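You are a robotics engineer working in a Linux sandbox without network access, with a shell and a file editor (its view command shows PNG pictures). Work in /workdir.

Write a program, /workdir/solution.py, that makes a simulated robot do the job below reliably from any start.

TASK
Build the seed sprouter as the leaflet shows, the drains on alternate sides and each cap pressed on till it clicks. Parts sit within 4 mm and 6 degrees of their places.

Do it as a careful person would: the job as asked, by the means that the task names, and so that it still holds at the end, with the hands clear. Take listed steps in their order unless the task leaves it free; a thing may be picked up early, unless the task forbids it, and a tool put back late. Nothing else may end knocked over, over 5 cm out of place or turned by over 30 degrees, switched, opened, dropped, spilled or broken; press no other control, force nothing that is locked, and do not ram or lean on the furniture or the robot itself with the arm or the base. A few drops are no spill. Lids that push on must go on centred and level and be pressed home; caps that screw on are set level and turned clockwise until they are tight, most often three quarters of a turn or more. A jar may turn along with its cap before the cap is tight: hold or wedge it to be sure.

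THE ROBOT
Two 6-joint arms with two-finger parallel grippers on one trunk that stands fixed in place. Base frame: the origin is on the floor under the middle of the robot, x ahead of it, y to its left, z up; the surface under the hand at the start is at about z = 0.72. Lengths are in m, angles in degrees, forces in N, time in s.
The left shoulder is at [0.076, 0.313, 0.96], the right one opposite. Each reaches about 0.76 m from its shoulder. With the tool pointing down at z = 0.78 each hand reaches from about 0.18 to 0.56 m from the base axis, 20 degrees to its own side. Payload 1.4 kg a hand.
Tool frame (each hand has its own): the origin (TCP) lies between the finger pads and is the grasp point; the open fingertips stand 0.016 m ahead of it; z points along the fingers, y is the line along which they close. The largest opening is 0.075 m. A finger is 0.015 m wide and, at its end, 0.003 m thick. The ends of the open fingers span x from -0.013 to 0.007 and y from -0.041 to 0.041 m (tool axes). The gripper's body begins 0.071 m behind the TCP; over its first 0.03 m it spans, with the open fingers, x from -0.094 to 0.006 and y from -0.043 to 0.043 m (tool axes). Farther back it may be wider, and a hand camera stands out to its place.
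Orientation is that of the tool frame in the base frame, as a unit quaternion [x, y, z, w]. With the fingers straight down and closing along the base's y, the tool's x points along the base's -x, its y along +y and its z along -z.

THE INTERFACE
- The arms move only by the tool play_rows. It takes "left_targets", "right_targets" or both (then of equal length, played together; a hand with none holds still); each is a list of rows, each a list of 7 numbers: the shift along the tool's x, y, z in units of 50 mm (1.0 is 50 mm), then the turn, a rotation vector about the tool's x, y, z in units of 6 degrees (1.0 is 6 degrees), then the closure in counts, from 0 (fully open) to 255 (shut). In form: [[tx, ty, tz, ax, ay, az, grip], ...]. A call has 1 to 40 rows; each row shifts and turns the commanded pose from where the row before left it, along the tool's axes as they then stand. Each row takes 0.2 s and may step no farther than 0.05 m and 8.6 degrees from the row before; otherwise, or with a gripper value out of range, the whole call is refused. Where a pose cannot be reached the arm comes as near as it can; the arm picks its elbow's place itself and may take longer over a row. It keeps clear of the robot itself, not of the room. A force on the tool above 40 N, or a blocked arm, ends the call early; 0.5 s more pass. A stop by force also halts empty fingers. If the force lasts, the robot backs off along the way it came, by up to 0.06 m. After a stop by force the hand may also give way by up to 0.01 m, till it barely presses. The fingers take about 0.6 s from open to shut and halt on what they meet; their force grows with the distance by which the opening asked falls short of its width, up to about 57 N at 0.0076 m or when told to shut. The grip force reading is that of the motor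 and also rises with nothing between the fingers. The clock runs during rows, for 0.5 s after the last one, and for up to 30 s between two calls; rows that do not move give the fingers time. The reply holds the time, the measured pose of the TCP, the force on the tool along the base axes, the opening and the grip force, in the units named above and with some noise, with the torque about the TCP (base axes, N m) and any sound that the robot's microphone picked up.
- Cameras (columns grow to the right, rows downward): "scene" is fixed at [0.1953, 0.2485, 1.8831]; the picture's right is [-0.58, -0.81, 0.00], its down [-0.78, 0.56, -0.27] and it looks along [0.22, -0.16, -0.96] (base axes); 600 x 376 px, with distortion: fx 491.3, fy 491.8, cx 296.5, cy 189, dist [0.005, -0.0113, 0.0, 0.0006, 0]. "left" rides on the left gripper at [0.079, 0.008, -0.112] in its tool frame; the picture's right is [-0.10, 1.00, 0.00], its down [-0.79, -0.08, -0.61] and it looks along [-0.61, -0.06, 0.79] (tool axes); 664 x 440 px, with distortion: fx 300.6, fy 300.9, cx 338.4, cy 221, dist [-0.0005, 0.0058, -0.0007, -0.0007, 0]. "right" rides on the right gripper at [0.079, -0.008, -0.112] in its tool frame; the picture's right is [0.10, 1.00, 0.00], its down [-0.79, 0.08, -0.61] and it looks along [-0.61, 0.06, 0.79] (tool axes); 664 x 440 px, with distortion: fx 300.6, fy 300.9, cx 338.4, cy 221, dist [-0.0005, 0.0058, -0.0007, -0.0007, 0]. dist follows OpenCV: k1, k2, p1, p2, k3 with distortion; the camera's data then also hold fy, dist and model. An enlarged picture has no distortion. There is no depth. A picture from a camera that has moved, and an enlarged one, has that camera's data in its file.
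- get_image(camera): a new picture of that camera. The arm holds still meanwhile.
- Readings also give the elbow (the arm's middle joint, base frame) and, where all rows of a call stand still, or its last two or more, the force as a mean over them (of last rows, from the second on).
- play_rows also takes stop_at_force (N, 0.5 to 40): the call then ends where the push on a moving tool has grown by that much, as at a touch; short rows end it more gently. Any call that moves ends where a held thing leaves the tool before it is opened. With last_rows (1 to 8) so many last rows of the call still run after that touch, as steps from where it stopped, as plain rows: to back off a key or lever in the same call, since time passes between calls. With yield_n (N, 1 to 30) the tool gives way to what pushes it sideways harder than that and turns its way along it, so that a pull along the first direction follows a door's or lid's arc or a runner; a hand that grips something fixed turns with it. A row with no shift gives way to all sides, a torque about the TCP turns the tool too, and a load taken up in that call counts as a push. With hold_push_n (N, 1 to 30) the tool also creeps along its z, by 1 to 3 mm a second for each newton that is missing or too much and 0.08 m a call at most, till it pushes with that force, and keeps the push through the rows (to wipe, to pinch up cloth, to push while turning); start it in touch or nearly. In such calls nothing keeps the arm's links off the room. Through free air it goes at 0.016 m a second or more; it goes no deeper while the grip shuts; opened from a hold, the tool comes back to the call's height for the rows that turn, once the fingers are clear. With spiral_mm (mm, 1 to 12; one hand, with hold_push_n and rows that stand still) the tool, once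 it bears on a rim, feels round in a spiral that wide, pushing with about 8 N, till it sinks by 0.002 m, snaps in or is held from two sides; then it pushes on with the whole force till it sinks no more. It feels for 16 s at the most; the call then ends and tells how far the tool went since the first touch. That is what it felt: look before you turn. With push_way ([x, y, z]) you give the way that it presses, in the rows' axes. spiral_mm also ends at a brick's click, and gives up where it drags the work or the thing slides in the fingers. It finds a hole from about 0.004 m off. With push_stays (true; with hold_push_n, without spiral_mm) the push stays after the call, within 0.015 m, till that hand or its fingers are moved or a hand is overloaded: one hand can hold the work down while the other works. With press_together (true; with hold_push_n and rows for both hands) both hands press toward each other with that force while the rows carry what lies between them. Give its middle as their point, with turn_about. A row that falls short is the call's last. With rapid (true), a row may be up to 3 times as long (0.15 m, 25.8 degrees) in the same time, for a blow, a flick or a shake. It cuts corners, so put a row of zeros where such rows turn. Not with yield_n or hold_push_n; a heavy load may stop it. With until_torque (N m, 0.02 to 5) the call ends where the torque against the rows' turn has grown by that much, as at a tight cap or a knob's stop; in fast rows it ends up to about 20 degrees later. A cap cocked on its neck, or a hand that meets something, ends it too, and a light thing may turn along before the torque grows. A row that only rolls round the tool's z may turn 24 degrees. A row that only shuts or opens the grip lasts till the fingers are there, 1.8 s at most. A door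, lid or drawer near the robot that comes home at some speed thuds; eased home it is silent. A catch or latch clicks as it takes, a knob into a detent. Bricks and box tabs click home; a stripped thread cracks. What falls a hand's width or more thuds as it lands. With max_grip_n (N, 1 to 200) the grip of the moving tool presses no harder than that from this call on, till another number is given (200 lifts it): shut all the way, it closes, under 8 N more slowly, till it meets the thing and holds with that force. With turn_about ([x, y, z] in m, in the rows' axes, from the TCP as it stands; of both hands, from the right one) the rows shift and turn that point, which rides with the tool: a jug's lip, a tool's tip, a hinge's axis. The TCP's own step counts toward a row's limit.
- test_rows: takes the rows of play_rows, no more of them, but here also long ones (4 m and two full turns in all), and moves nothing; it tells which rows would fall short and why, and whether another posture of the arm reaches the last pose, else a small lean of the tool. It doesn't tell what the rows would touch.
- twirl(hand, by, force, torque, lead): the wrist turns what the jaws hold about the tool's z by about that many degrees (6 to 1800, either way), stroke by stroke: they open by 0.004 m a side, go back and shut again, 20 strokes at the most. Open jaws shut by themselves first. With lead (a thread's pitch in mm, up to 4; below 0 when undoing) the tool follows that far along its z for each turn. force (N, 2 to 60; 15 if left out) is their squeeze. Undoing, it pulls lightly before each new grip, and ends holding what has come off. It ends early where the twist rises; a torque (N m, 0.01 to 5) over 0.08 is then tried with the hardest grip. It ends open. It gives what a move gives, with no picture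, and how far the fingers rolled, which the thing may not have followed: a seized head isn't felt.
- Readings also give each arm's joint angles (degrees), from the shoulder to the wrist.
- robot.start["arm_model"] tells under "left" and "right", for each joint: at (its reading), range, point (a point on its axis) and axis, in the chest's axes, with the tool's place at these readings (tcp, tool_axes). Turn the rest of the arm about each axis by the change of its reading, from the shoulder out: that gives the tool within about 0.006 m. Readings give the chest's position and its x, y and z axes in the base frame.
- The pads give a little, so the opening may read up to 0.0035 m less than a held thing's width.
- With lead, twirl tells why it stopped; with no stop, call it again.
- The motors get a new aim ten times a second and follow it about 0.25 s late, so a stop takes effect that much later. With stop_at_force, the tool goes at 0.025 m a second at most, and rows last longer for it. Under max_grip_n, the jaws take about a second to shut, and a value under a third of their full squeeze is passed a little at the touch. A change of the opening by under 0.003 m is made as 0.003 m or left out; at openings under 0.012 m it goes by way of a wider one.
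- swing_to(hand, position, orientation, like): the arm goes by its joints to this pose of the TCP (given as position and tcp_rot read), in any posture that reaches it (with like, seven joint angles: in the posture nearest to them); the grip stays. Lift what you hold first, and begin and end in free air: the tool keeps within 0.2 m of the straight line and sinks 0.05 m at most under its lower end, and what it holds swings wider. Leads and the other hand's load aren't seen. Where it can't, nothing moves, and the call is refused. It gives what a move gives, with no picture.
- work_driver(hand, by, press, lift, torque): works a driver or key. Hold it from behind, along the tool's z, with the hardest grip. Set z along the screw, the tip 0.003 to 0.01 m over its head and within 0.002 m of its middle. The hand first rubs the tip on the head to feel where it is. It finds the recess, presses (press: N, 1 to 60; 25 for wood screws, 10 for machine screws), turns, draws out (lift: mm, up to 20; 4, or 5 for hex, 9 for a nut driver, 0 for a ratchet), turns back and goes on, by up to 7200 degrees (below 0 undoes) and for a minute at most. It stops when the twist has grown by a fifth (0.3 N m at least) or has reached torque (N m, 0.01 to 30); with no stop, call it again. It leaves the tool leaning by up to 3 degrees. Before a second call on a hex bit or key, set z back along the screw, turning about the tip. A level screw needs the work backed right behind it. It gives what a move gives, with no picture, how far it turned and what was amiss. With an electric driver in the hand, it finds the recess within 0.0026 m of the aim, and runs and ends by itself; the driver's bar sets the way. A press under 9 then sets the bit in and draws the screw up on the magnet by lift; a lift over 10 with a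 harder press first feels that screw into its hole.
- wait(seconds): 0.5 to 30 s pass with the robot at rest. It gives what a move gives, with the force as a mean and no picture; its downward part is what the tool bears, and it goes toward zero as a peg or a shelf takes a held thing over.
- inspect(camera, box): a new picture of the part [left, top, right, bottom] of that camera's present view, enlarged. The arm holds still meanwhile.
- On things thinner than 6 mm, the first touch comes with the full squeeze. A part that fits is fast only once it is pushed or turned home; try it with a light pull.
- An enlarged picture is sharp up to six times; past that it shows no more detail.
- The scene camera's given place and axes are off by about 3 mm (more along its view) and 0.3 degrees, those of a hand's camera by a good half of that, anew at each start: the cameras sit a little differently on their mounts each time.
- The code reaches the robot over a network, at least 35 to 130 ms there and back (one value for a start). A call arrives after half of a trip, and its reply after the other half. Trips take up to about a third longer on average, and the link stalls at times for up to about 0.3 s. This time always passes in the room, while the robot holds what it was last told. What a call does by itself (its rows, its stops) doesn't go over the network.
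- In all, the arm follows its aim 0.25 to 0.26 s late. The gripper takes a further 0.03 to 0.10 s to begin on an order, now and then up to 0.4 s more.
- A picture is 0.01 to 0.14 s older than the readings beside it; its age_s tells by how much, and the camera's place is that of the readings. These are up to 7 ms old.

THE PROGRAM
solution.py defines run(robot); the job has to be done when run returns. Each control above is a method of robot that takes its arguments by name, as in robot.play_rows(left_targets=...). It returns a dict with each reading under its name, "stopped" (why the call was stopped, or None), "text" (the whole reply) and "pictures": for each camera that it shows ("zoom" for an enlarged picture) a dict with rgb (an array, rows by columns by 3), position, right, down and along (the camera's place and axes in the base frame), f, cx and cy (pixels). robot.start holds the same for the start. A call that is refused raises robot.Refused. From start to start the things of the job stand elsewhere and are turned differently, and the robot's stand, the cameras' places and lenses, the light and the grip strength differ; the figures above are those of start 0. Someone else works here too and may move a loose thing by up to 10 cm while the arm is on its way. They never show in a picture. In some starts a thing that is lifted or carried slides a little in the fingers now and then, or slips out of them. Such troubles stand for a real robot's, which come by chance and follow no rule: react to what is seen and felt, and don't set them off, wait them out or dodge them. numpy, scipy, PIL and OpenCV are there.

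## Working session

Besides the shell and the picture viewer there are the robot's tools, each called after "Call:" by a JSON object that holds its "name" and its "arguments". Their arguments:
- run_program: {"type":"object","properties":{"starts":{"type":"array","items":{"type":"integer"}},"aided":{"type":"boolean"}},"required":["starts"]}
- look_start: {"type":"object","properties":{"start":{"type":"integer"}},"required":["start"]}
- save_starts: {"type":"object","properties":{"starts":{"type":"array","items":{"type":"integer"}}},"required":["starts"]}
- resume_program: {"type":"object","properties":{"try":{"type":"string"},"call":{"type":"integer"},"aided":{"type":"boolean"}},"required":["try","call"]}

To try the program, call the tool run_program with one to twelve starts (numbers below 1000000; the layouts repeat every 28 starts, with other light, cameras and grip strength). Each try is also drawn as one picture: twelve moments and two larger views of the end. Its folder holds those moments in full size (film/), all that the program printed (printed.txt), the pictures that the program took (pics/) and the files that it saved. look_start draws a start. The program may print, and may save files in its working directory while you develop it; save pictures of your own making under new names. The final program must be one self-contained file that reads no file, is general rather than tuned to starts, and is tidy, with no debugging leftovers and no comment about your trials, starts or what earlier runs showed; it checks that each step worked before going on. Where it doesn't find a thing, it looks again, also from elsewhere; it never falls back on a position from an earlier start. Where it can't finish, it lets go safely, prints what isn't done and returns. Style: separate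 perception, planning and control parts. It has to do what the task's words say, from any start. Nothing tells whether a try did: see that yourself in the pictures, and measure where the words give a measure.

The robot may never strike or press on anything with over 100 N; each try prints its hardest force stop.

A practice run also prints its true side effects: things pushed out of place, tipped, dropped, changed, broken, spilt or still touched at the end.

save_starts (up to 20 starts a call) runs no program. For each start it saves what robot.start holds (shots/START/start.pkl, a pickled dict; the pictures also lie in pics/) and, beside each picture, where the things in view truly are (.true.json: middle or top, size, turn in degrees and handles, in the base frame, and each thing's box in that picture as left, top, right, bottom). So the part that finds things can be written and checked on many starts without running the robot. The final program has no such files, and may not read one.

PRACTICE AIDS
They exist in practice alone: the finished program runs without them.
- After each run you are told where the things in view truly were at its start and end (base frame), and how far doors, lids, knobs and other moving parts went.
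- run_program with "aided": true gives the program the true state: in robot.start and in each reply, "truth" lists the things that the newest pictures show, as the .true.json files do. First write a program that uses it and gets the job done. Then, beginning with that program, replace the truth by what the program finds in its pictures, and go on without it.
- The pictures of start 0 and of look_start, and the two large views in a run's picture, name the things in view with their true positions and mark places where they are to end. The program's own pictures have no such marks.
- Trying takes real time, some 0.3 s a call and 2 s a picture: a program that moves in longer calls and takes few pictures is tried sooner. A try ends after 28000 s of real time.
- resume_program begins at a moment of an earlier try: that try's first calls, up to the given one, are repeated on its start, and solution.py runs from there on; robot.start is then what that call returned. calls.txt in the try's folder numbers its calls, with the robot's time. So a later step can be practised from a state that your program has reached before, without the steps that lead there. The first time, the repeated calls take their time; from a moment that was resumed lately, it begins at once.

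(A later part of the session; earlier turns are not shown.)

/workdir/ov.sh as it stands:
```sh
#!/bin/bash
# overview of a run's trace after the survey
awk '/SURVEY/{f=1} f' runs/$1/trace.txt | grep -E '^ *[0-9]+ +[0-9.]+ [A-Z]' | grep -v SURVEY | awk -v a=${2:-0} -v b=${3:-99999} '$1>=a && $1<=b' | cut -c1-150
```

Call:
{"name": "run_program", "arguments": {"starts": [99,108,81,100,102,121,96,90,84,78,76,69]}}

```text
start 99: the program ran to its end; ended at 882 s after 733 calls; force stops 0; side effects: none; picture: runs/032_start99/film.png
truly, at the start (base frame, m): green seed tray middle [0.436, 0.218, 0.741], turned -100.0 degrees; white tray divider middle [0.383, -0.278, 0.739], turned -60.0 degrees; green seed tray middle [0.472, 0.38, 0.741], turned -95.0 degrees; white tray divider middle [0.403, -0.313, 0.739], turned -60.0 degrees; green seed tray middle [0.492, 0.546, 0.741], turned -178.0 degrees; white tray divider middle [0.423, -0.347, 0.739], turned -60.0 degrees; blue water tray middle [0.365, -0.124, 0.741], turned 178.0 degrees; sprouter lid middle [0.677, -0.276, 0.74], turned -81.0 degrees; red siphon cap middle [0.663, 0.26, 0.73], turned 73.0 degrees; red siphon cap middle [0.654, 0.302, 0.73], turned 8.0 degrees; red siphon cap middle [0.69, 0.173, 0.73], turned 18.0 degrees; red siphon cap middle [0.73, 0.544, 0.73], turned 114.0 degrees; yellow vent cap middle [0.586, 0.315, 0.728], turned 17.0 degrees; white drip dish middle [0.472, 0.05, 0.743], turned -90.0 degrees; divider holder middle [0.403, -0.313, 0.728], turned -60.0 degrees; froth sieve middle [0.447, -0.45, 0.734], turned -90.0 degrees
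truly, at the end (base frame, m): green seed tray middle [0.473, 0.05, 0.78], turned -90.0 degrees; green seed tray middle [0.473, 0.051, 0.85], turned -90.0 degrees; green seed tray middle [0.473, 0.05, 0.815], turned 90.0 degrees; blue water tray middle [0.472, 0.051, 0.885], turned 90.0 degrees; sprouter lid middle [0.472, 0.051, 0.919], turned 0.0 degrees; yellow vent cap middle [0.472, 0.051, 0.938], turned -154.0 degrees; divider holder middle [0.403, -0.313, 0.728], turned -60.0 degrees; froth sieve middle [0.447, -0.45, 0.734], turned -90.0 degrees; juicer lid middle [0.472, -0.582, 0.768], turned 90.0 degrees; feed hopper middle [0.567, -0.45, 0.741], turned -90.0 degrees; white drip dish middle [0.472, 0.05, 0.743], turned -90.0 degrees
the left arm was stopped: stopped in row 9 (left hand): the held thing left the tool; the commanded pose is now the measured one
The sprouter is built.

start 108: the program ran to its end; ended at 1600 s after 1508 calls; force stops 0; side effects: none; picture: runs/032_start108/film.png
truly, at the start (base frame, m): green seed tray middle [0.544, 0.267, 0.741], turned -74.0 degrees; white tray divider middle [0.457, -0.2, 0.739], turned -99.0 degrees; green seed tray middle [0.338, 0.403, 0.741], turned -125.0 degrees; white tray divider middle [0.451, -0.24, 0.739], turned -99.0 degrees; green seed tray middle [0.317, 0.647, 0.741], turned 0.0 degrees; white tray divider middle [0.445, -0.279, 0.739], turned -99.0 degrees; blue water tray middle [0.452, -0.065, 0.741], turned 85.0 degrees; sprouter lid middle [0.683, -0.166, 0.74], turned -130.0 degrees; red siphon cap middle [0.714, 0.6, 0.73], turned 91.0 degrees; red siphon cap middle [0.584, 0.444, 0.73], turned -30.0 degrees; red siphon cap middle [0.651,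 0.243, 0.73], turned -88.0 degrees; red siphon cap middle [0.296, 0.158, 0.73], turned 8.0 degrees; yellow vent cap middle [0.508, 0.533, 0.728], turned -116.0 degrees; white drip dish middle [0.472, 0.1, 0.743], turned -90.0 degrees; divider holder middle [0.451, -0.24, 0.728], turned -99.0 degrees; froth sieve middle [0.447, -0.4, 0.734], turned -90.0 degrees
truly, at the end (base frame, m): green seed tray middle [0.475, 0.099, 0.78], turned -90.0 degrees; green seed tray middle [0.476, 0.098, 0.815], turned 90.0 degrees; green seed tray middle [0.476, 0.097, 0.85], turned -90.0 degrees; blue water tray middle [0.477, 0.096, 0.885], turned 90.0 degrees; sprouter lid middle [0.683, -0.166, 0.74], turned -130.0 degrees; red siphon cap middle [0.359, -0.059, 0.73], turned 22.0 degrees; yellow vent cap middle [0.508, 0.533, 0.728], turned -116.0 degrees; froth sieve middle [0.447, -0.4, 0.734], turned -90.0 degrees; divider holder middle [0.451, -0.239, 0.728], turned -99.0 degrees; juicer lid middle [0.472, -0.532, 0.768], turned 90.0 degrees; feed hopper middle [0.567, -0.4, 0.741], turned -90.0 degrees; white drip dish middle [0.474, 0.099, 0.743], turned -90.0 degrees; grey pulp cup middle [0.452, -0.665, 0.767], turned -90.0 degrees
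the siphon cap does not go in
the siphon cap does not go in
the siphon cap does not go in
the siphon cap does not go in
the siphon cap does not go in
the siphon cap does not go in
the siphon cap does not go in
the siphon cap does not go in
the siphon cap does not go in
the siphon cap does not go in
the siphon cap does not go in
Not done: siphon cap, lid, vent cap

start 81: the program ran to its end; ended at 973 s after 777 calls; force stops 0; side effects: none; picture: runs/032_start81/film.png
truly, at the start (base frame, m): green seed tray middle [0.533, 0.239, 0.741], turned -177.0 degrees; white tray divider middle [0.434, -0.217, 0.739], turned -101.0 degrees; green seed tray middle [0.473, 0.412, 0.741], turned 3.0 degrees; white tray divider middle [0.426, -0.257, 0.739], turned -101.0 degrees; green seed tray middle [0.469, 0.586, 0.741], turned -147.0 degrees; white tray divider middle [0.418, -0.296, 0.739], turned -101.0 degrees; blue water tray middle [0.471, -0.105, 0.741], turned -85.0 degrees; sprouter lid middle [0.657, -0.193, 0.74], turned -97.0 degrees; red siphon cap middle [0.728, 0.479, 0.73], turned 51.0 degrees; red siphon cap middle [0.577, -0.011, 0.73], turned -82.0 degrees; red siphon cap middle [0.726, 0.532, 0.73], turned 159.0 degrees; red siphon cap middle [0.623, 0.566, 0.73], turned 158.0 degrees; yellow vent cap middle [0.651, 0.048, 0.728], turned -93.0 degrees; divider holder middle [0.426, -0.257, 0.728], turned -101.0 degrees; white drip dish middle [0.472, 0.05, 0.743], turned -90.0 degrees; froth sieve middle [0.447, -0.45, 0.734], turned -90.0 degrees
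truly, at the end (base frame, m): green seed tray middle [0.475, 0.049, 0.85], turned -90.0 degrees; green seed tray middle [0.473, 0.049, 0.78], turned -90.0 degrees; green seed tray middle [0.474, 0.049, 0.815], turned 90.0 degrees; blue water tray middle [0.474, 0.05, 0.885], turned 90.0 degrees; sprouter lid middle [0.474, 0.05, 0.919], turned -90.0 degrees; red siphon cap middle [0.475, 0.016, 0.85], turned 95.0 degrees; yellow vent cap middle [0.474, 0.05, 0.938], turned -49.0 degrees; divider holder middle [0.426, -0.257, 0.728], turned -102.0 degrees; froth sieve middle [0.447, -0.45, 0.734], turned -90.0 degrees; juicer lid middle [0.472, -0.582, 0.768], turned 90.0 degrees; feed hopper middle [0.567, -0.45, 0.741], turned -90.0 degrees; white drip dish middle [0.473, 0.05, 0.743], turned -90.0 degrees
the seed tray is not where it was
The sprouter is built.

start 100: the program ran to its end; ended at 855 s after 710 calls; force stops 0; side effects: none; picture: runs/032_start100/film.png
truly, at the start (base frame, m): green seed tray middle [0.392, 0.11, 0.741], turned -102.0 degrees; white tray divider middle [0.389, -0.342, 0.739], turned -75.0 degrees; green seed tray middle [0.466, 0.299, 0.741], turned -91.0 degrees; white tray divider middle [0.399, -0.381, 0.739], turned -75.0 degrees; green seed tray middle [0.422, 0.445, 0.741], turned -90.0 degrees; white tray divider middle [0.409, -0.419, 0.739], turned -75.0 degrees; blue water tray middle [0.429, -0.217, 0.741], turned 104.0 degrees; sprouter lid middle [0.572, -0.414, 0.74], turned -6.0 degrees; red siphon cap middle [0.54, 0.393, 0.73], turned -76.0 degrees; red siphon cap middle [0.639, 0.205, 0.73], turned 142.0 degrees; red siphon cap middle [0.518, 0.519, 0.73], turned -88.0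 degrees; red siphon cap middle [0.554, -0.126, 0.73], turned 131.0 degrees; yellow vent cap middle [0.618, 0.372, 0.728], turned 25.0 degrees; white drip dish middle [0.422, -0.05, 0.743], turned -90.0 degrees; divider holder middle [0.399, -0.381, 0.728], turned -75.0 degrees
truly, at the end (base frame, m): green seed tray middle [0.423, -0.051, 0.78], turned -90.0 degrees; white tray divider middle [0.423, -0.05, 0.781], turned -90.0 degrees; green seed tray middle [0.423, -0.051, 0.85], turned -90.0 degrees; white tray divider middle [0.422, -0.051, 0.816], turned -90.0 degrees; green seed tray middle [0.423, -0.051, 0.815], turned 90.0 degrees; white tray divider middle [0.423, -0.051, 0.851], turned -90.0 degrees; blue water tray middle [0.422, -0.051, 0.885], turned 90.0 degrees; sprouter lid middle [0.422, -0.051, 0.919], turned 0.0 degrees; red siphon cap middle [0.423, -0.084, 0.85], turned 114.0 degrees; red siphon cap middle [0.423, -0.018, 0.815], turned 116.0 degrees; yellow vent cap middle [0.422, -0.051, 0.938], turned -35.0 degrees; divider holder middle [0.399, -0.382, 0.728], turned -75.0 degrees; froth sieve middle [0.397, -0.55, 0.734], turned -90.0 degrees; feed hopper middle [0.517, -0.55, 0.741], turned -90.0 degrees; white drip dish middle [0.422, -0.05, 0.743], turned -90.0 degrees; juicer lid middle [0.422, -0.682, 0.768], turned 90.0 degrees
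The sprouter is built.

start 102: the program ran to its end; ended at 860 s after 743 calls; force stops 0; side effects: none; picture: runs/032_start102/film.png
truly, at the start (base frame, m): green seed tray middle [0.647, 0.407, 0.741], turned 101.0 degrees; white tray divider middle [0.427, -0.242, 0.739], turned -93.0 degrees; green seed tray middle [0.336, 0.321, 0.741], turned 171.0 degrees; white tray divider middle [0.425, -0.282, 0.739], turned -93.0 degrees; green seed tray middle [0.572, 0.585, 0.741], turned 0.0 degrees; white tray divider middle [0.423, -0.321, 0.739], turned -93.0 degrees; blue water tray middle [0.431, -0.127, 0.741], turned -91.0 degrees; sprouter lid middle [0.59, 0.06, 0.74], turned -171.0 degrees; red siphon cap middle [0.446, 0.431, 0.73], turned 147.0 degrees; red siphon cap middle [0.409, 0.519, 0.73], turned 46.0 degrees; red siphon cap middle [0.6, 0.235, 0.73], turned 151.0 degrees; red siphon cap middle [0.266, 0.454, 0.73], turned -144.0 degrees; yellow vent cap middle [0.251, 0.157, 0.728], turned 40.0 degrees; white drip dish middle [0.422, 0.05, 0.743], turned -90.0 degrees; divider holder middle [0.425, -0.282, 0.728], turned -93.0 degrees
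truly, at the end (base frame, m): green seed tray middle [0.423, 0.049, 0.815], turned 90.0 degrees; green seed tray middle [0.422, 0.049, 0.78], turned -90.0 degrees; green seed tray middle [0.423, 0.049, 0.85], turned -90.0 degrees; blue water tray middle [0.424, 0.05, 0.885], turned 90.0 degrees; sprouter lid middle [0.424, 0.05, 0.919], turned -179.0 degrees; red siphon cap middle [0.423, 0.083, 0.885], turned -6.0 degrees; red siphon cap middle [0.423, 0.082, 0.815], turned 81.0 degrees; yellow vent cap middle [0.424, 0.05, 0.938], turned 71.0 degrees; froth sieve middle [0.397, -0.45, 0.734], turned -90.0 degrees; divider holder middle [0.425, -0.282, 0.728], turned -93.0 degrees; feed hopper middle [0.517, -0.45, 0.741], turned -90.0 degrees; juicer lid middle [0.422, -0.582, 0.768], turned 90.0 degrees; white drip dish middle [0.422, 0.05, 0.743], turned -90.0 degrees
the siphon cap has been moved
the siphon cap is not where it was
The sprouter is built.

start 121: the program ran to its end; ended at 898 s after 771 calls; force stops 0; side effects: none; picture: runs/032_start121/film.png
truly, at the start (base frame, m): green seed tray middle [0.529, 0.133, 0.741], turned -90.0 degrees; white tray divider middle [0.408, -0.363, 0.739], turned -71.0 degrees; green seed tray middle [0.531, 0.32, 0.741], turned -10.0 degrees; white tray divider middle [0.421, -0.401, 0.739], turned -71.0 degrees; green seed tray middle [0.231, 0.406, 0.741], turned -29.0 degrees; white tray divider middle [0.433, -0.439, 0.739], turned -71.0 degrees; blue water tray middle [0.377, -0.213, 0.741], turned -107.0 degrees; sprouter lid middle [0.599, -0.37, 0.74], turned -105.0 degrees; red siphon cap middle [0.493, 0.477, 0.73], turned -55.0 degrees; red siphon cap middle [0.301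, 0.179, 0.73], turned -60.0 degrees; red siphon cap middle [0.622, -0.024, 0.73], turned 25.0 degrees; red siphon cap middle [0.399, 0.235, 0.73], turned -108.0 degrees; yellow vent cap middle [0.654, 0.389, 0.728], turned -83.0 degrees; white drip dish middle [0.422, -0.05, 0.743], turned -90.0 degrees; divider holder middle [0.421, -0.401, 0.728], turned -71.0 degrees
truly, at the end (base frame, m): green seed tray middle [0.423, -0.051, 0.78], turned -90.0 degrees; white tray divider middle [0.423, -0.05, 0.781], turned -90.0 degrees; green seed tray middle [0.423, -0.051, 0.815], turned 90.0 degrees; green seed tray middle [0.424, -0.05, 0.85], turned -90.0 degrees; blue water tray middle [0.424, -0.051, 0.885], turned 90.0 degrees; sprouter lid middle [0.423, -0.05, 0.919], turned -90.0 degrees; red siphon cap middle [0.423, -0.018, 0.815], turned -60.0 degrees; red siphon cap middle [0.423, -0.084, 0.78], turned 176.0 degrees; yellow vent cap middle [0.423, -0.05, 0.938], turned -144.0 degrees; divider holder middle [0.421, -0.402, 0.728], turned -72.0 degrees; froth sieve middle [0.397, -0.55, 0.734], turned -90.0 degrees; feed hopper middle [0.517, -0.55, 0.741], turned -90.0 degrees; white drip dish middle [0.422, -0.05, 0.743], turned -90.0 degrees; juicer lid middle [0.422, -0.682, 0.768], turned 90.0 degrees
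the siphon cap is not where it was
The sprouter is built.

start 96: the program ran to its end; ended at 904 s after 732 calls; force stops 0; side effects: none; picture: runs/032_start96/film.png
truly, at the start (base frame, m): green seed tray middle [0.46, 0.266, 0.741], turned -81.0 degrees; white tray divider middle [0.44, -0.178, 0.739], turned -82.0 degrees; green seed tray middle [0.528, 0.44, 0.741], turned 80.0 degrees; white tray divider middle [0.446, -0.218, 0.739], turned -82.0 degrees; green seed tray middle [0.531, 0.61, 0.741], turned -103.0 degrees; white tray divider middle [0.451, -0.257, 0.739], turned -82.0 degrees; blue water tray middle [0.446, -0.063, 0.741], turned -91.0 degrees; sprouter lid middle [0.644, -0.099, 0.74], turned -86.0 degrees; red siphon cap middle [0.654, 0.461, 0.73], turned -37.0 degrees; red siphon cap middle [0.621, 0.329, 0.73], turned -91.0 degrees; red siphon cap middle [0.699, 0.488, 0.73], turned -77.0 degrees; red siphon cap middle [0.641, 0.536, 0.73], turned 177.0 degrees; yellow vent cap middle [0.248, 0.523, 0.728], turned 169.0 degrees; white drip dish middle [0.472, 0.1, 0.743], turned -90.0 degrees; divider holder middle [0.446, -0.218, 0.728], turned -82.0 degrees; froth sieve middle [0.447, -0.4, 0.734], turned -90.0 degrees
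truly, at the end (base frame, m): green seed tray middle [0.474, 0.1, 0.78], turned -90.0 degrees; white tray divider middle [0.475, 0.101, 0.851], turned -90.0 degrees; green seed tray middle [0.475, 0.1, 0.815], turned 90.0 degrees; white tray divider middle [0.475, 0.1, 0.816], turned -90.0 degrees; green seed tray middle [0.474, 0.1, 0.85], turned -90.0 degrees; white tray divider middle [0.474, 0.1, 0.781], turned -90.0 degrees; blue water tray middle [0.473, 0.1, 0.885], turned 90.0 degrees; sprouter lid middle [0.473, 0.101, 0.919], turned -90.0 degrees; yellow vent cap middle [0.473, 0.101, 0.938], turned 49.0 degrees; froth sieve middle [0.447, -0.4, 0.734], turned -90.0 degrees; divider holder middle [0.446, -0.218, 0.728], turned -83.0 degrees; juicer lid middle [0.472, -0.532, 0.768], turned 90.0 degrees; feed hopper middle [0.567, -0.4, 0.741], turned -90.0 degrees; white drip dish middle [0.473, 0.1, 0.743], turned -90.0 degrees; grey pulp cup middle [0.452, -0.665, 0.767], turned -90.0 degrees
The sprouter is built.

start 90: the program ran to its end; ended at 846 s after 686 calls; force stops 0; side effects: none; picture: runs/032_start90/film.png
truly, at the start (base frame, m): green seed tray middle [0.251, 0.119, 0.741], turned -122.0 degrees; white tray divider middle [0.492, -0.269, 0.739], turned -63.0 degrees; green seed tray middle [0.435, 0.336, 0.741], turned 47.0 degrees; white tray divider middle [0.511, -0.305, 0.739], turned -63.0 degrees; green seed tray middle [0.403, 0.521, 0.741], turned -7.0 degrees; white tray divider middle [0.529, -0.34, 0.739], turned -63.0 degrees; blue water tray middle [0.415, -0.146, 0.741], turned -89.0 degrees; sprouter lid middle [0.582, -0.03, 0.74], turned -10.0 degrees; red siphon cap middle [0.571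, 0.588, 0.73], turned 136.0 degrees; red siphon cap middle [0.712, 0.335, 0.73], turned -105.0 degrees; red siphon cap middle [0.538, 0.076, 0.73], turned 176.0 degrees; red siphon cap middle [0.554, 0.477, 0.73], turned 85.0 degrees; yellow vent cap middle [0.55, 0.189, 0.728], turned 119.0 degrees; white drip dish middle [0.422, 0.0, 0.743], turned -90.0 degrees; divider holder middle [0.511, -0.305, 0.728], turned -63.0 degrees
truly, at the end (base frame, m): green seed tray middle [0.423, -0.001, 0.85], turned -90.0 degrees; green seed tray middle [0.423, -0.001, 0.815], turned 90.0 degrees; green seed tray middle [0.423, -0.001, 0.78], turned -90.0 degrees; white tray divider middle [0.423, -0.001, 0.851], turned -90.0 degrees; blue water tray middle [0.422, -0.001, 0.885], turned 90.0 degrees; sprouter lid middle [0.423, -0.001, 0.919], turned -90.0 degrees; red siphon cap middle [0.423, -0.034, 0.85], turned 180.0 degrees; yellow vent cap middle [0.423, -0.001, 0.938], turned 88.0 degrees; froth sieve middle [0.397, -0.5, 0.734], turned -90.0 degrees; divider holder middle [0.51, -0.303, 0.728], turned -63.0 degrees; feed hopper middle [0.517, -0.5, 0.741], turned -90.0 degrees; juicer lid middle [0.422, -0.632, 0.768], turned 90.0 degrees; white drip dish middle [0.422, 0.0, 0.743], turned -90.0 degrees
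the siphon cap is not where it was
The sprouter is built.

start 84: the program ran to its end; ended at 866 s after 750 calls; force stops 0; side effects: none; picture: runs/032_start84/film.png
truly, at the start (base frame, m): green seed tray middle [0.468, 0.275, 0.741], turned -12.0 degrees; white tray divider middle [0.423, -0.263, 0.739], turned -109.0 degrees; green seed tray middle [0.606, 0.548, 0.741], turned 59.0 degrees; white tray divider middle [0.41, -0.301, 0.739], turned -109.0 degrees; green seed tray middle [0.263, 0.524, 0.741], turned 140.0 degrees; white tray divider middle [0.397, -0.339, 0.739], turned -109.0 degrees; blue water tray middle [0.39, -0.117, 0.741], turned -80.0 degrees; sprouter lid middle [0.588, -0.196, 0.74], turned -88.0 degrees; red siphon cap middle [0.305, 0.185, 0.73], turned 46.0 degrees; red siphon cap middle [0.559, 0.148, 0.73], turned 58.0 degrees; red siphon cap middle [0.49, 0.438, 0.73], turned 102.0 degrees; red siphon cap middle [0.558, 0.054, 0.73], turned -55.0 degrees; yellow vent cap middle [0.6, 0.269, 0.728], turned 163.0 degrees; white drip dish middle [0.422, 0.05, 0.743], turned -90.0 degrees; divider holder middle [0.41, -0.301, 0.728], turned -109.0 degrees; froth sieve middle [0.397, -0.45, 0.734], turned -90.0 degrees
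truly, at the end (base frame, m): green seed tray middle [0.423, 0.05, 0.78], turned -90.0 degrees; green seed tray middle [0.422, 0.05, 0.85], turned -90.0 degrees; green seed tray middle [0.423, 0.05, 0.815], turned 90.0 degrees; blue water tray middle [0.423, 0.05, 0.885], turned 90.0 degrees; sprouter lid middle [0.423, 0.049, 0.919], turned -90.0 degrees; red siphon cap middle [0.423, 0.017, 0.78], turned -49.0 degrees; yellow vent cap middle [0.423, 0.049, 0.938], turned 133.0 degrees; divider holder middle [0.41, -0.302, 0.728], turned -109.0 degrees; froth sieve middle [0.397, -0.45, 0.734], turned -90.0 degrees; feed hopper middle [0.517, -0.45, 0.741], turned -90.0 degrees; juicer lid middle [0.422, -0.582, 0.768], turned 90.0 degrees; white drip dish middle [0.422, 0.05, 0.743], turned -90.0 degrees
the seed tray has been moved
The sprouter is built.

start 78: the program ran to its end; ended at 834 s after 692 calls; force stops 0; side effects: none; picture: runs/032_start78/film.png
truly, at the start (base frame, m): green seed tray middle [0.59, 0.26, 0.741], turned 11.0 degrees; white tray divider middle [0.421, -0.277, 0.739], turned -107.0 degrees; green seed tray middle [0.409, 0.302, 0.741], turned -179.0 degrees; white tray divider middle [0.409, -0.315, 0.739], turned -107.0 degrees; green seed tray middle [0.496, 0.572, 0.741], turned 20.0 degrees; white tray divider middle [0.398, -0.353, 0.739], turned -107.0 degrees; blue water tray middle [0.42, -0.116, 0.741], turned -84.0 degrees; sprouter lid middle [0.619, -0.265, 0.74], turned -94.0 degrees; red siphon cap middle [0.532, 0.399, 0.73], turned -24.0 degrees; red siphon cap middle [0.661, 0.036, 0.73], turned 152.0 degrees; red siphon cap middle [0.331, 0.573, 0.73], turned 33.0 degrees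; red siphon cap middle [0.606, 0.426, 0.73], turned 9.0 degrees; yellow vent cap middle [0.722, 0.331, 0.728], turned 37.0 degrees; white drip dish middle [0.422, 0.05, 0.743], turned -90.0 degrees; divider holder middle [0.409, -0.315, 0.728], turned -107.0 degrees; froth sieve middle [0.397, -0.45, 0.734], turned -90.0 degrees
truly, at the end (base frame, m): green seed tray middle [0.425, 0.048, 0.85], turned -90.0 degrees; white tray divider middle [0.426, 0.049, 0.851], turned -90.0 degrees; green seed tray middle [0.424, 0.048, 0.815], turned 90.0 degrees; white tray divider middle [0.424, 0.049, 0.781], turned -90.0 degrees; green seed tray middle [0.424, 0.049, 0.78], turned -90.0 degrees; white tray divider middle [0.424, 0.048, 0.816], turned -90.0 degrees; blue water tray middle [0.424, 0.048, 0.885], turned 90.0 degrees; sprouter lid middle [0.424, 0.049, 0.919], turned -90.0 degrees; red siphon cap middle [0.425, 0.081, 0.885], turned -149.0 degrees; yellow vent cap middle [0.424, 0.049, 0.938], turned 7.0 degrees; divider holder middle [0.409, -0.316, 0.728], turned -107.0 degrees; froth sieve middle [0.397, -0.45, 0.734], turned -90.0 degrees; feed hopper middle [0.517, -0.45, 0.741], turned -90.0 degrees; juicer lid middle [0.422, -0.582, 0.768], turned 90.0 degrees; white drip dish middle [0.423, 0.05, 0.743], turned -90.0 degrees
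The sprouter is built.

start 76: the program ran to its end; ended at 783 s after 687 calls; force stops 0; side effects: none; picture: runs/032_start76/film.png
truly, at the start (base frame, m): green seed tray middle [0.612, 0.015, 0.741], turned 71.0 degrees; white tray divider middle [0.395, -0.306, 0.739], turned -90.0 degrees; green seed tray middle [0.272, 0.271, 0.741], turned -85.0 degrees; white tray divider middle [0.395, -0.346, 0.739], turned -90.0 degrees; green seed tray middle [0.338, 0.428, 0.741], turned 0.0 degrees; white tray divider middle [0.395, -0.386, 0.739], turned -90.0 degrees; blue water tray middle [0.424, -0.169, 0.741], turned 82.0 degrees; sprouter lid middle [0.591, -0.296, 0.74], turned -88.0 degrees; red siphon cap middle [0.318, 0.155, 0.73], turned 123.0 degrees; red siphon cap middle [0.667, 0.244, 0.73], turned 123.0 degrees; red siphon cap middle [0.506, 0.407, 0.73], turned -23.0 degrees; red siphon cap middle [0.429, 0.236, 0.73], turned 36.0 degrees; yellow vent cap middle [0.515, 0.144, 0.728], turned -173.0 degrees; white drip dish middle [0.422, 0.0, 0.743], turned -90.0 degrees; divider holder middle [0.395, -0.346, 0.728], turned -90.0 degrees
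truly, at the end (base frame, m): green seed tray middle [0.423, 0.0, 0.85], turned -90.0 degrees; green seed tray middle [0.424, 0.0, 0.815], turned 90.0 degrees; green seed tray middle [0.423, 0.001, 0.78], turned -90.0 degrees; blue water tray middle [0.423, 0.001, 0.885], turned 90.0 degrees; sprouter lid middle [0.424, 0.001, 0.919], turned -90.0 degrees; red siphon cap middle [0.424, 0.034, 0.885], turned 123.0 degrees; yellow vent cap middle [0.424, 0.001, 0.938], turned 157.0 degrees; divider holder middle [0.395, -0.349, 0.728], turned -90.0 degrees; froth sieve middle [0.397, -0.5, 0.734], turned -90.0 degrees; feed hopper middle [0.517, -0.5, 0.741], turned -90.0 degrees; juicer lid middle [0.422, -0.632, 0.768], turned 90.0 degrees; white drip dish middle [0.422, 0.0, 0.743], turned -90.0 degrees
The sprouter is built.

start 69: the program ran to its end; ended at 816 s after 728 calls; force stops 0; side effects: none; picture: runs/032_start69/film.png
truly, at the start (base frame, m): green seed tray middle [0.708, 0.043, 0.741], turned 170.0 degrees; white tray divider middle [0.399, -0.26, 0.739], turned -67.0 degrees; green seed tray middle [0.339, 0.292, 0.741], turned 133.0 degrees; white tray divider middle [0.414, -0.297, 0.739], turned -67.0 degrees; green seed tray middle [0.362, 0.499, 0.741], turned 135.0 degrees; white tray divider middle [0.43, -0.334, 0.739], turned -67.0 degrees; blue water tray middle [0.464, -0.11, 0.741], turned -13.0 degrees; sprouter lid middle [0.651, -0.155, 0.74], turned 110.0 degrees; red siphon cap middle [0.577, 0.409, 0.73], turned 56.0 degrees; red siphon cap middle [0.649, 0.44, 0.73], turned -22.0 degrees; red siphon cap middle [0.476, 0.155, 0.73], turned 64.0 degrees; red siphon cap middle [0.581, 0.287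, 0.73], turned -150.0 degrees; yellow vent cap middle [0.557, 0.211, 0.728], turned 79.0 degrees; white drip dish middle [0.522, 0.05, 0.743], turned -90.0 degrees; divider holder middle [0.414, -0.297, 0.728], turned -67.0 degrees
truly, at the end (base frame, m): green seed tray middle [0.524, 0.05, 0.78], turned -90.0 degrees; green seed tray middle [0.525, 0.05, 0.815], turned 90.0 degrees; green seed tray middle [0.525, 0.05, 0.85], turned -90.0 degrees; blue water tray middle [0.524, 0.051, 0.885], turned 90.0 degrees; sprouter lid middle [0.525, 0.051, 0.919], turned 90.0 degrees; red siphon cap middle [0.524, 0.084, 0.885], turned 154.0 degrees; red siphon cap middle [0.524, 0.017, 0.78], turned -180.0 degrees; yellow vent cap middle [0.525, 0.051, 0.938], turned 64.0 degrees; divider holder middle [0.415, -0.298, 0.728], turned -67.0 degrees; froth sieve middle [0.497, -0.45, 0.734], turned -90.0 degrees; juicer lid middle [0.522, -0.582, 0.768], turned 90.0 degrees; feed hopper middle [0.617, -0.45, 0.741], turned -90.0 degrees
the water tray has been moved
The sprouter is built.
```

```bash
cd /workdir; ./ov.sh 032_start108 | head -70; grep -A1 SURVEY runs/032_start108/trace.txt | head -1
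```

```text
  61   49.0 DRAG siphon cap (714,598,-0.0 y-0.0 t0.0) left lean 66 cost 6.3 to (673,579,-0.0 y-0.0 t0.0)
  71   70.7 FORGET siphon cap (714,598,-0.0 y-0.0 t0.0)
  73   70.7 ADD siphon cap (717,600,0.0 y0.0 t0.0) 
  73   70.7 TAKE seed tray (543,266,-0.0 y-73.6 t0.0) left lean 10 cost 1.2 
  87   87.2 INSTALL seed tray on (471,99,-0.0 y-0.1 t0.0)
 109  110.1 DONE seed tray rel [0.3 -0.6 0.1|0.1 -0.1 0.0] at (472,99,39.1 y-90.1 t0.1)
 109  110.1 DRAG siphon cap (718,601,0.0 y0.0 t0.0) left lean 66 cost 7.4 to (648,601,0.0 y0.0 t0.0)
 121  133.9 FORGET siphon cap (719,601,-0.0 y0.0 t0.0)
 123  133.9 ADD siphon cap (717,603,9.2 y-160.2 t89.4) 
 123  133.9 TAKE divider (445,-280,8.0 y81.5 t0.0) right lean 38 cost 2.6 
 136  153.7 ADD divider (445,-279,8.0 y81.4 t0.0) 
 138  155.9 INSTALL divider on (472,99,39.1 y-90.1 t0.1)
 195  216.3 DONE divider rel [1.5 -0.6 -0.2|-3.6 0.1 -0.3] at (474,99,49.6 y89.6 t3.6)
 195  216.3 DRAG siphon cap (716,603,9.3 y-159.9 t88.6) left lean 23 cost 5.7 to (675,584,9.3 y-159.9 t88.6)
 208  246.6 FORGET siphon cap (717,602,9.1 y-159.8 t87.7)
 210  246.6 ADD siphon cap (692,593,0.0 y0.0 t0.0) 
 210  246.6 TAKE siphon cap (296,159,0.0 y-0.0 t0.0) left lean 10 cost 1.9 
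 220  266.0 INSTALL siphon cap on (473,100,38.9 y-90.1 t0.2)
 257  302.4 DONE siphon cap rel [0.0 0.0 0.0|0.0 0.0 0.0] at (473,67,49.9 y-0.3 t0.2)
 257  302.4 DRAG siphon cap (692,594,0.0 y0.0 t0.0) left lean 58 cost 4.1 to (652,575,0.0 y0.0 t0.0)
 269  326.7 FORGET siphon cap (692,593,0.0 y0.0 t0.0)
 271  326.7 ADD siphon cap (650,573,0.0 y0.0 t0.0) 
 271  326.7 TAKE seed tray (339,403,0.0 y-125.1 t0.0) left lean 0 cost 1.7 
 282  341.4 INSTALL seed tray on (473,100,38.8 y-90.3 t0.2)
 304  368.6 DONE seed tray rel [1.1 -0.3 0.1|0.1 0.0 0.0] at (474,100,73.9 y89.8 t0.1)
 304  368.6 TAKE divider (452,-240,8.0 y81.4 t0.0) right lean 38 cost 2.8 
 317  389.0 ADD divider (452,-240,8.0 y81.4 t0.0) 
 319  391.1 INSTALL divider on (474,100,73.9 y89.8 t0.1)
 362  436.8 DONE divider rel [0.7 -0.4 -0.3|-3.6 0.1 0.0] at (475,100,84.4 y89.8 t3.7)
 362  436.8 TAKE siphon cap (585,444,-0.0 y-0.0 t0.0) left lean 30 cost 3.0 
 374  455.6 INSTALL siphon cap on (474,100,73.8 y89.8 t0.2)
 417  499.0 DONE siphon cap rel [0.0 0.0 0.0|0.0 0.0 0.0] at (474,133,84.6 y0.0 t0.1)
 417  499.0 TAKE seed tray (319,647,-0.0 y-0.1 t0.0) left lean 20 cost 1.6 
 429  517.6 INSTALL seed tray on (474,100,73.6 y90.0 t0.1)
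 457  553.3 DONE seed tray rel [0.3 -0.0 0.3|0.2 0.1 0.3] at (474,100,109.0 y-89.6 t0.1)
 457  553.3 TAKE divider (458,-200,7.9 y81.4 t0.0) right lean 45 cost 3.3 
 469  571.0 ADD divider (458,-200,7.9 y81.4 t0.1) 
 470  573.2 INSTALL divider on (475,100,109.0 y-89.6 t0.1)
 521  629.7 DONE divider rel [1.1 -0.5 -0.5|-2.3 -0.0 0.0] at (477,100,119.5 y90.0 t2.4)
 521  629.7 TAKE siphon cap (652,243,0.0 y0.0 t0.0) left lean 38 cost 3.5 
 532  647.6 INSTALL siphon cap on (476,101,109.0 y-90.0 t0.1)
 591  699.6 DONE siphon cap rel [0.0 0.0 0.0|0.0 0.0 0.0] at (475,66,120.1 y-29.8 t0.0)
 591  699.6 TAKE water tray (453,-64,0.0 y84.8 t0.0) right lean 30 cost 2.2 
 603  715.7 INSTALL water tray on (475,99,109.1 y-89.8 t0.0)
 624  738.0 DONE water tray rel [0.7 0.3 -0.2|-0.1 -0.1 -0.1] at (475,99,144.0 y90.0 t0.1)
 624  738.0 TAKE siphon cap (651,574,-0.0 y0.0 t0.0) left lean 49 cost 5.6 
 642  765.7 INSTALL siphon cap on (475,99,144.0 y90.0 t0.1)
 725  844.8 MISHAP the siphon cap does not go in
 725  844.8 INSTALL siphon cap on (477,98,143.8 y89.9 t0.0)
 801  915.0 MISHAP the siphon cap does not go in
 801  915.0 INSTALL siphon cap on (473,98,143.7 y90.2 t0.0)
 859  967.6 MISHAP the siphon cap does not go in
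 859  967.6 SET DOWN siphon cap (440,260,0.0 y-60.0 t0.0)
 870  984.6 TAKE siphon cap (441,262,0.0 y-60.4 t0.0) left lean 30 cost 4.7 
 880  996.1 INSTALL siphon cap on (478,97,143.8 y89.8 t0.0)
 965 1073.7 MISHAP the siphon cap does not go in
 966 1075.9 INSTALL siphon cap on (478,97,143.7 y89.8 t0.0)
1043 1146.0 MISHAP the siphon cap does not go in
1044 1148.2 INSTALL siphon cap on (478,96,143.7 y89.7 t0.1)
1110 1210.1 MISHAP the siphon cap does not go in
1111 1212.3 INSTALL siphon cap on (479,96,143.7 y89.9 t0.1)
1184 1279.9 MISHAP the siphon cap does not go in
1185 1282.1 SET DOWN siphon cap (440,360,0.0 y-60.0 t0.0)
1197 1300.8 TAKE siphon cap (444,360,-0.0 y-60.1 t0.0) left lean 20 cost 2.3 
1207 1311.4 INSTALL siphon cap on (478,96,143.6 y89.9 t0.0)
1285 1382.6 MISHAP the siphon cap does not go in
1285 1382.6 INSTALL siphon cap on (478,96,143.7 y89.8 t0.1)
1345 1436.0 MISHAP the siphon cap does not go in
1345 1436.0 INSTALL siphon cap on (479,96,143.6 y89.8 t0.1)
1423 1509.3 MISHAP the siphon cap does not go in
  61   49.0 SURVEY missing [] errors [array([-0.2,  0.8,  0.1, -3.5, -0.8, -0.5]), array([ 0. ,  0.9, -0. ,  2. , -0.2,  1.4])]
```

View /workdir/runs/032_start108/film.png

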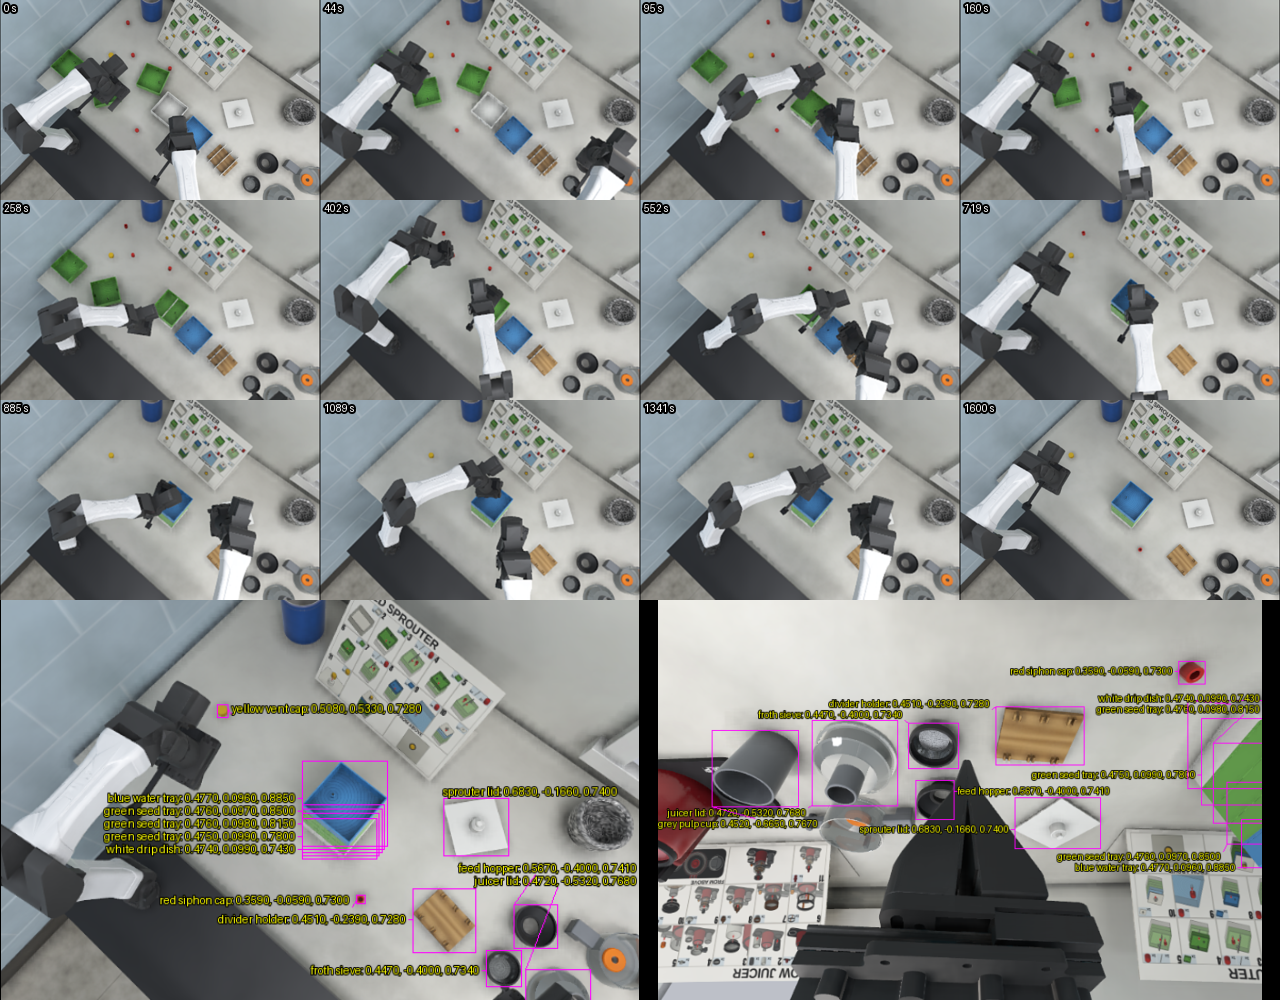

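```bash
cd /workdir && ./tr.sh 032_start108 61 73 | grep -v loosen | cut -c1-150 | tail -32; ./tr.sh 032_start108 209 210 | grep "siphon" | cut -c1-150; ./tr.sh 032_start108 270 271 | grep "siphon" | cut -c1-150; cat dev/show.py
```

```text
 61 49.0 fit s x0.9 wall n49 m0.99 0.00 r0.00 s0.99 [-0.0 -0.1 -0.1|0.0 0.1 -0.1] sd [4.0 4.0 4.0|0.5 0.5 0.5]
 61 49.0 fit l x1.0 wall n0 m0.00 0.00 r0.00 s0.00 [0.0 0.0 0.0|0.0 0.0 0.0] sd [4.0 4.0 4.0|0.5 0.5 0.5]
 61 49.0 fit l x1.0 wall n0 m0.00 0.00 r0.00 s0.00 [0.0 0.0 0.0|0.0 0.0 0.0] sd [4.0 4.0 4.0|0.5 0.5 0.5]
 61 49.0 fit l x1.0 wall n40 m1.00 0.00 r0.00 s1.00 [-0.0 -0.3 -0.3|0.0 0.1 -0.1] sd [4.0 4.0 4.0|0.5 0.5 0.5]
 61 49.0 fit l x1.0 wall n52 m1.00 0.00 r0.00 s1.00 [0.0 0.1 0.1|-0.0 0.1 -0.1] sd [4.0 4.0 4.0|0.5 0.5 0.5]
 61 49.0 fit l x1.0 wall n0 m0.00 0.00 r0.00 s0.00 [0.0 0.0 0.0|0.0 0.0 0.0] sd [4.0 4.0 4.0|0.5 0.5 0.5]
 61 49.0 fit l x1.0 wall n0 m0.00 0.00 r0.00 s0.00 [0.0 0.0 0.0|0.0 0.0 0.0] sd [4.0 4.0 4.0|0.5 0.5 0.5]
 61 49.0 fit r x1.0 wall n0 m0.00 0.00 r0.00 s0.00 [0.0 0.0 0.0|0.0 0.0 0.0] sd [4.0 4.0 4.0|0.5 0.5 0.5]
 61 49.0 fit r x1.0 wall n50 m0.99 0.00 r0.00 s0.99 [-0.0 0.8 2.0|-0.1 -0.1 0.0] sd [4.0 4.0 4.0|0.5 0.5 0.5]
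 61 49.0 fit r x1.0 wall n0 m0.00 0.00 r0.00 s0.00 [0.0 0.0 0.0|0.0 0.0 0.0] sd [4.0 4.0 4.0|0.5 0.5 0.5]
 61 49.0 fit r x1.0 wall n0 m0.00 0.00 r0.00 s0.00 [0.0 0.0 0.0|0.0 0.0 0.0] sd [4.0 4.0 4.0|0.5 0.5 0.5]
 61 49.0 SURVEY missing [] errors [array([-0.2, 0.8, 0.1, -3.5, -0.8, -0.5]), array([ 0. , 0.9, -0. , 2. , -0.2, 1.4])]
 61 49.0 DRAG siphon cap (714,598,-0.0 y-0.0 t0.0) left lean 66 cost 6.3 to (673,579,-0.0 y-0.0 t0.0)
 62 60.0 play l 23 d=539.9 g255 (717.2 597.1 89.8) F [-1.4, -0.9, 2.0] o=0.0 
 63 60.0 fit l x4.5 siphon cap n86 m0.87 0.00 r0.00 s0.87 [-0.3 2.2 1.5|0.2 -0.4 -0.0] sd [5.1 5.3 4.2|0.8 0.7 0.8]
 63 60.0 fit l x4.5 siphon cap n86 m0.87 0.00 r0.00 s0.87 [-0.3 2.2 1.5|0.2 -0.4 -0.0] sd [6.6 6.8 4.2|0.8 0.7 0.8]
 64 62.3 play l 8 d=47.0 g255 (718.6 598.9 41.5) F [0.8, -0.9, 1.2] o=0.0 
 65 62.3 fit l x4.5 siphon cap n86 m0.91 0.00 r0.00 s0.91 [0.1 -0.0 -0.3|0.1 -0.3 0.0] sd [1.5 1.7 1.7|0.6 0.6 0.8]
 65 62.3 vague siphon cap 1.0
 66 64.0 play l 5 d=18.1 g255 (717.5 598.5 23.4) F [-4.4, -3.1, 1.7] o=0.0 
 67 64.0 fit l x4.4 siphon cap n83 m0.90 0.00 r0.00 s0.90 [0.4 -0.1 -0.3|0.1 -0.2 0.0] sd [1.1 1.3 1.1|0.6 0.6 0.8]
 67 64.0 inch [-0. -0. -9.8] lag 0.0
 68 65.1 play l 2 d=9.8 g255 (717.0 599.3 15.1) F [-5.9, -3.5, 3.5] o=0.0 
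 69 66.5 play l 4 d=19.0 g255 (716.4 598.4 13.6) F [1.7, 1.0, 3.7] o=0.0 
 69 66.5 pushed 3.0 F [1.7 1. 3.7] drift [-0.6 -0.9 -1.5|-0.2 -0.3 -0.1]
 70 68.5 play l 7 d=49.3 g255 (665.4 573.4 -2.6) F [4.4, 2.1, -2.9] o=0.0 
 70 68.5 pushed 3.0 F [ 4.4 2.1 -2.9] drift [-7.0 -4.9 -17.7|-1.7 2.8 -0.1]
 71 70.7 play l 8 d=69.0 g255 (665.9 573.4 65.7) F [4.7, 1.5, -1.1] o=0.0 
 71 70.7 FORGET siphon cap (714,598,-0.0 y-0.0 t0.0)
 73 70.7 fit l x5.9 siphon cap n86 m0.90 0.00 r0.00 s0.90 [-0.1 0.2 0.6|-0.0 -0.1 0.0] sd [4.6 4.8 2.3|0.6 0.6 3.0]
 73 70.7 ADD siphon cap (717,600,0.0 y0.0 t0.0) 
 73 70.7 TAKE seed tray (543,266,-0.0 y-73.6 t0.0) left lean 10 cost 1.2 
 210 246.6 fit l x5.4 siphon cap n86 m0.77 0.00 r0.00 s0.77 [0.1 -0.1 0.8|-0.1 -0.2 0.0] sd [4.4 4.7 2.2|0.6 0.6 3.0]
 210 246.6 fit l x5.4 siphon cap n84 m0.93 0.54 r0.00 s0.80 [-0.9 -1.3 0.6|0.1 -0.4 -0.0] sd [4.5 4.8 2.4|0.6 0.6 10.4]
 210 246.6 fit l x5.4 siphon cap n86 m0.42 0.34 r0.00 s0.39 [1.3 -4.1 -0.3|0.0 0.1 -4.9] sd [4.5 4.8 2.4|0.6 0.6 10.4]
 210 246.6 fit l x5.4 siphon cap n72 m0.48 0.21 r0.00 s0.39 [2.7 -1.5 -0.6|-0.0 0.1 11.1] sd [4.5 4.8 2.4|0.6 0.6 10.4]
 210 246.6 fit l x5.4 siphon cap n72 m0.62 0.19 r0.00 s0.48 [-1.9 -0.3 1.3|0.0 -0.0 -6.1] sd [4.5 4.8 2.4|0.6 0.6 10.4]
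 210 246.6 fit l x5.4 siphon cap n76 m0.45 0.19 r0.00 s0.37 [-4.8 0.7 0.4|-0.2 0.0 -6.6] sd [4.5 4.8 2.4|0.6 0.6 10.4]
 210 246.6 fit l x5.4 siphon cap n92 m0.54 0.41 r0.00 s0.50 [0.0 0.6 0.3|-0.3 -0.3 15.3] sd [4.5 4.8 2.4|0.6 0.6 10.4]
 210 246.6 fit l x5.4 siphon cap n73 m0.53 0.00 r0.00 s0.53 [1.5 2.5 -1.8|0.0 0.0 -5.0] sd [4.5 4.8 2.4|0.6 0.6 10.4]
 210 246.6 fit l x5.4 siphon cap n86 m0.29 0.00 r0.00 s0.29 [0.1 4.2 -0.2|0.0 0.1 -10.7] sd [4.5 4.8 2.4|0.6 0.6 10.4]
 210 246.6 fit l x5.4 siphon cap n86 m0.35 0.00 r0.00 s0.35 [-0.7 5.0 -1.4|-0.0 0.0 24.4] sd [4.5 4.8 2.4|0.6 0.6 10.4]
 210 246.6 fit l x5.4 siphon cap n86 m0.57 0.00 r0.00 s0.57 [-2.5 -5.9 3.7|0.2 -0.1 -9.0] sd [4.5 4.8 2.4|0.6 0.6 10.4]
 210 246.6 fit l x5.4 siphon cap n86 m0.37 0.00 r0.00 s0.37 [4.9 2.6 -2.0|-0.0 0.0 -24.1] sd [4.5 4.8 2.4|0.6 0.6 10.4]
 210 246.6 fit l x5.4 siphon cap n86 m0.41 0.00 r0.00 s0.41 [-1.0 -1.4 0.6|0.1 0.1 12.7] sd [4.5 4.8 2.4|0.6 0.6 10.4]
 210 246.6 fit l x5.4 siphon cap n92 m0.65 0.99 r0.00 s0.76 [3.3 4.3 -2.4|-0.3 -0.4 -2.3] sd [4.5 4.8 2.4|0.6 0.6 10.4]
 210 246.6 ADD siphon cap (692,593,0.0 y0.0 t0.0) 
 210 246.6 TAKE siphon cap (296,159,0.0 y-0.0 t0.0) left lean 10 cost 1.9 
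 271 326.7 fit l x4.9 siphon cap n86 m0.75 0.00 r0.00 s0.75 [0.2 0.6 0.6|0.0 -0.0 0.0] sd [4.1 4.2 1.9|0.6 0.6 3.0]
 271 326.7 fit l x4.9 siphon cap n75 m0.93 0.49 r0.00 s0.78 [-0.5 -0.7 0.3|0.3 -0.0 -0.0] sd [4.2 4.4 2.1|0.6 0.6 10.4]
 271 326.7 fit l x4.9 siphon cap n92 m0.46 0.57 r0.00 s0.50 [0.3 -0.2 -0.2|0.0 -0.0 -17.1] sd [4.2 4.4 2.1|0.6 0.6 10.4]
 271 326.7 fit l x4.9 siphon cap n81 m0.48 0.23 r0.00 s0.40 [3.3 -1.4 -1.1|0.0 -0.0 8.7] sd [4.2 4.4 2.1|0.6 0.6 10.4]
 271 326.7 fit l x4.9 siphon cap n79 m0.69 0.18 r0.00 s0.52 [0.8 0.3 0.7|-0.1 0.0 5.0] sd [4.2 4.4 2.1|0.6 0.6 10.4]
 271 326.7 fit l x4.9 siphon cap n81 m0.52 0.26 r0.00 s0.43 [-2.6 2.0 -1.1|0.2 -0.0 -8.0] sd [4.2 4.4 2.1|0.6 0.6 10.4]
 271 326.7 fit l x4.9 siphon cap n92 m0.43 0.55 r0.00 s0.47 [1.5 2.2 -0.8|0.1 0.1 19.4] sd [4.2 4.4 2.1|0.6 0.6 10.4]
 271 326.7 fit l x4.9 siphon cap n72 m0.50 0.00 r0.00 s0.50 [1.9 3.9 -3.6|-0.0 -0.0 2.1] sd [4.2 4.4 2.1|0.6 0.6 10.4]
 271 326.7 fit l x4.9 siphon cap n86 m0.43 0.00 r0.00 s0.43 [0.4 0.7 -1.7|-0.0 -0.1 -8.3] sd [4.2 4.4 2.1|0.6 0.6 10.4]
 271 326.7 fit l x4.9 siphon cap n87 m0.41 0.00 r0.00 s0.41 [-0.8 1.7 -0.4|0.1 -0.1 15.8] sd [4.2 4.4 2.1|0.6 0.6 10.4]
 271 326.7 fit l x4.9 siphon cap n86 m0.68 0.00 r0.00 s0.68 [0.4 0.1 -0.5|0.1 -0.1 -2.0] sd [4.2 4.4 2.1|0.6 0.6 10.4]
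 271 326.7 fit l x4.9 siphon cap n86 m0.45 0.00 r0.00 s0.45 [2.5 0.5 -1.0|-0.0 0.0 -16.7] sd [4.2 4.4 2.1|0.6 0.6 10.4]
 271 326.7 fit l x4.9 siphon cap n86 m0.42 0.00 r0.00 s0.42 [-0.0 0.6 -1.6|0.0 0.0 10.3] sd [4.2 4.4 2.1|0.6 0.6 10.4]
 271 326.7 fit l x4.9 siphon cap n73 m0.50 0.86 r0.00 s0.62 [1.9 3.5 -3.9|0.1 0.2 3.7] sd [4.2 4.4 2.1|0.6 0.6 10.4]
 271 326.7 ADD siphon cap (650,573,0.0 y0.0 t0.0) 
from lib import *
# show.py run scale cols n n n..
R=records(sys.argv[1]); ims=[]
for n in sys.argv[4:]:
    k=int(n.split(':')[1]) if ':' in n else 0
    r=[r for r in R if r.n==int(n.split(':')[0])][k]; p=picture_of(r)
    ims.append(label(overlay(p,[(r.shape,r.frame)],float(sys.argv[2]),r.others),'%s %s'%(n,r.cam)))
montage(ims,'/workdir/tmp/a.png',int(sys.argv[3]))
```

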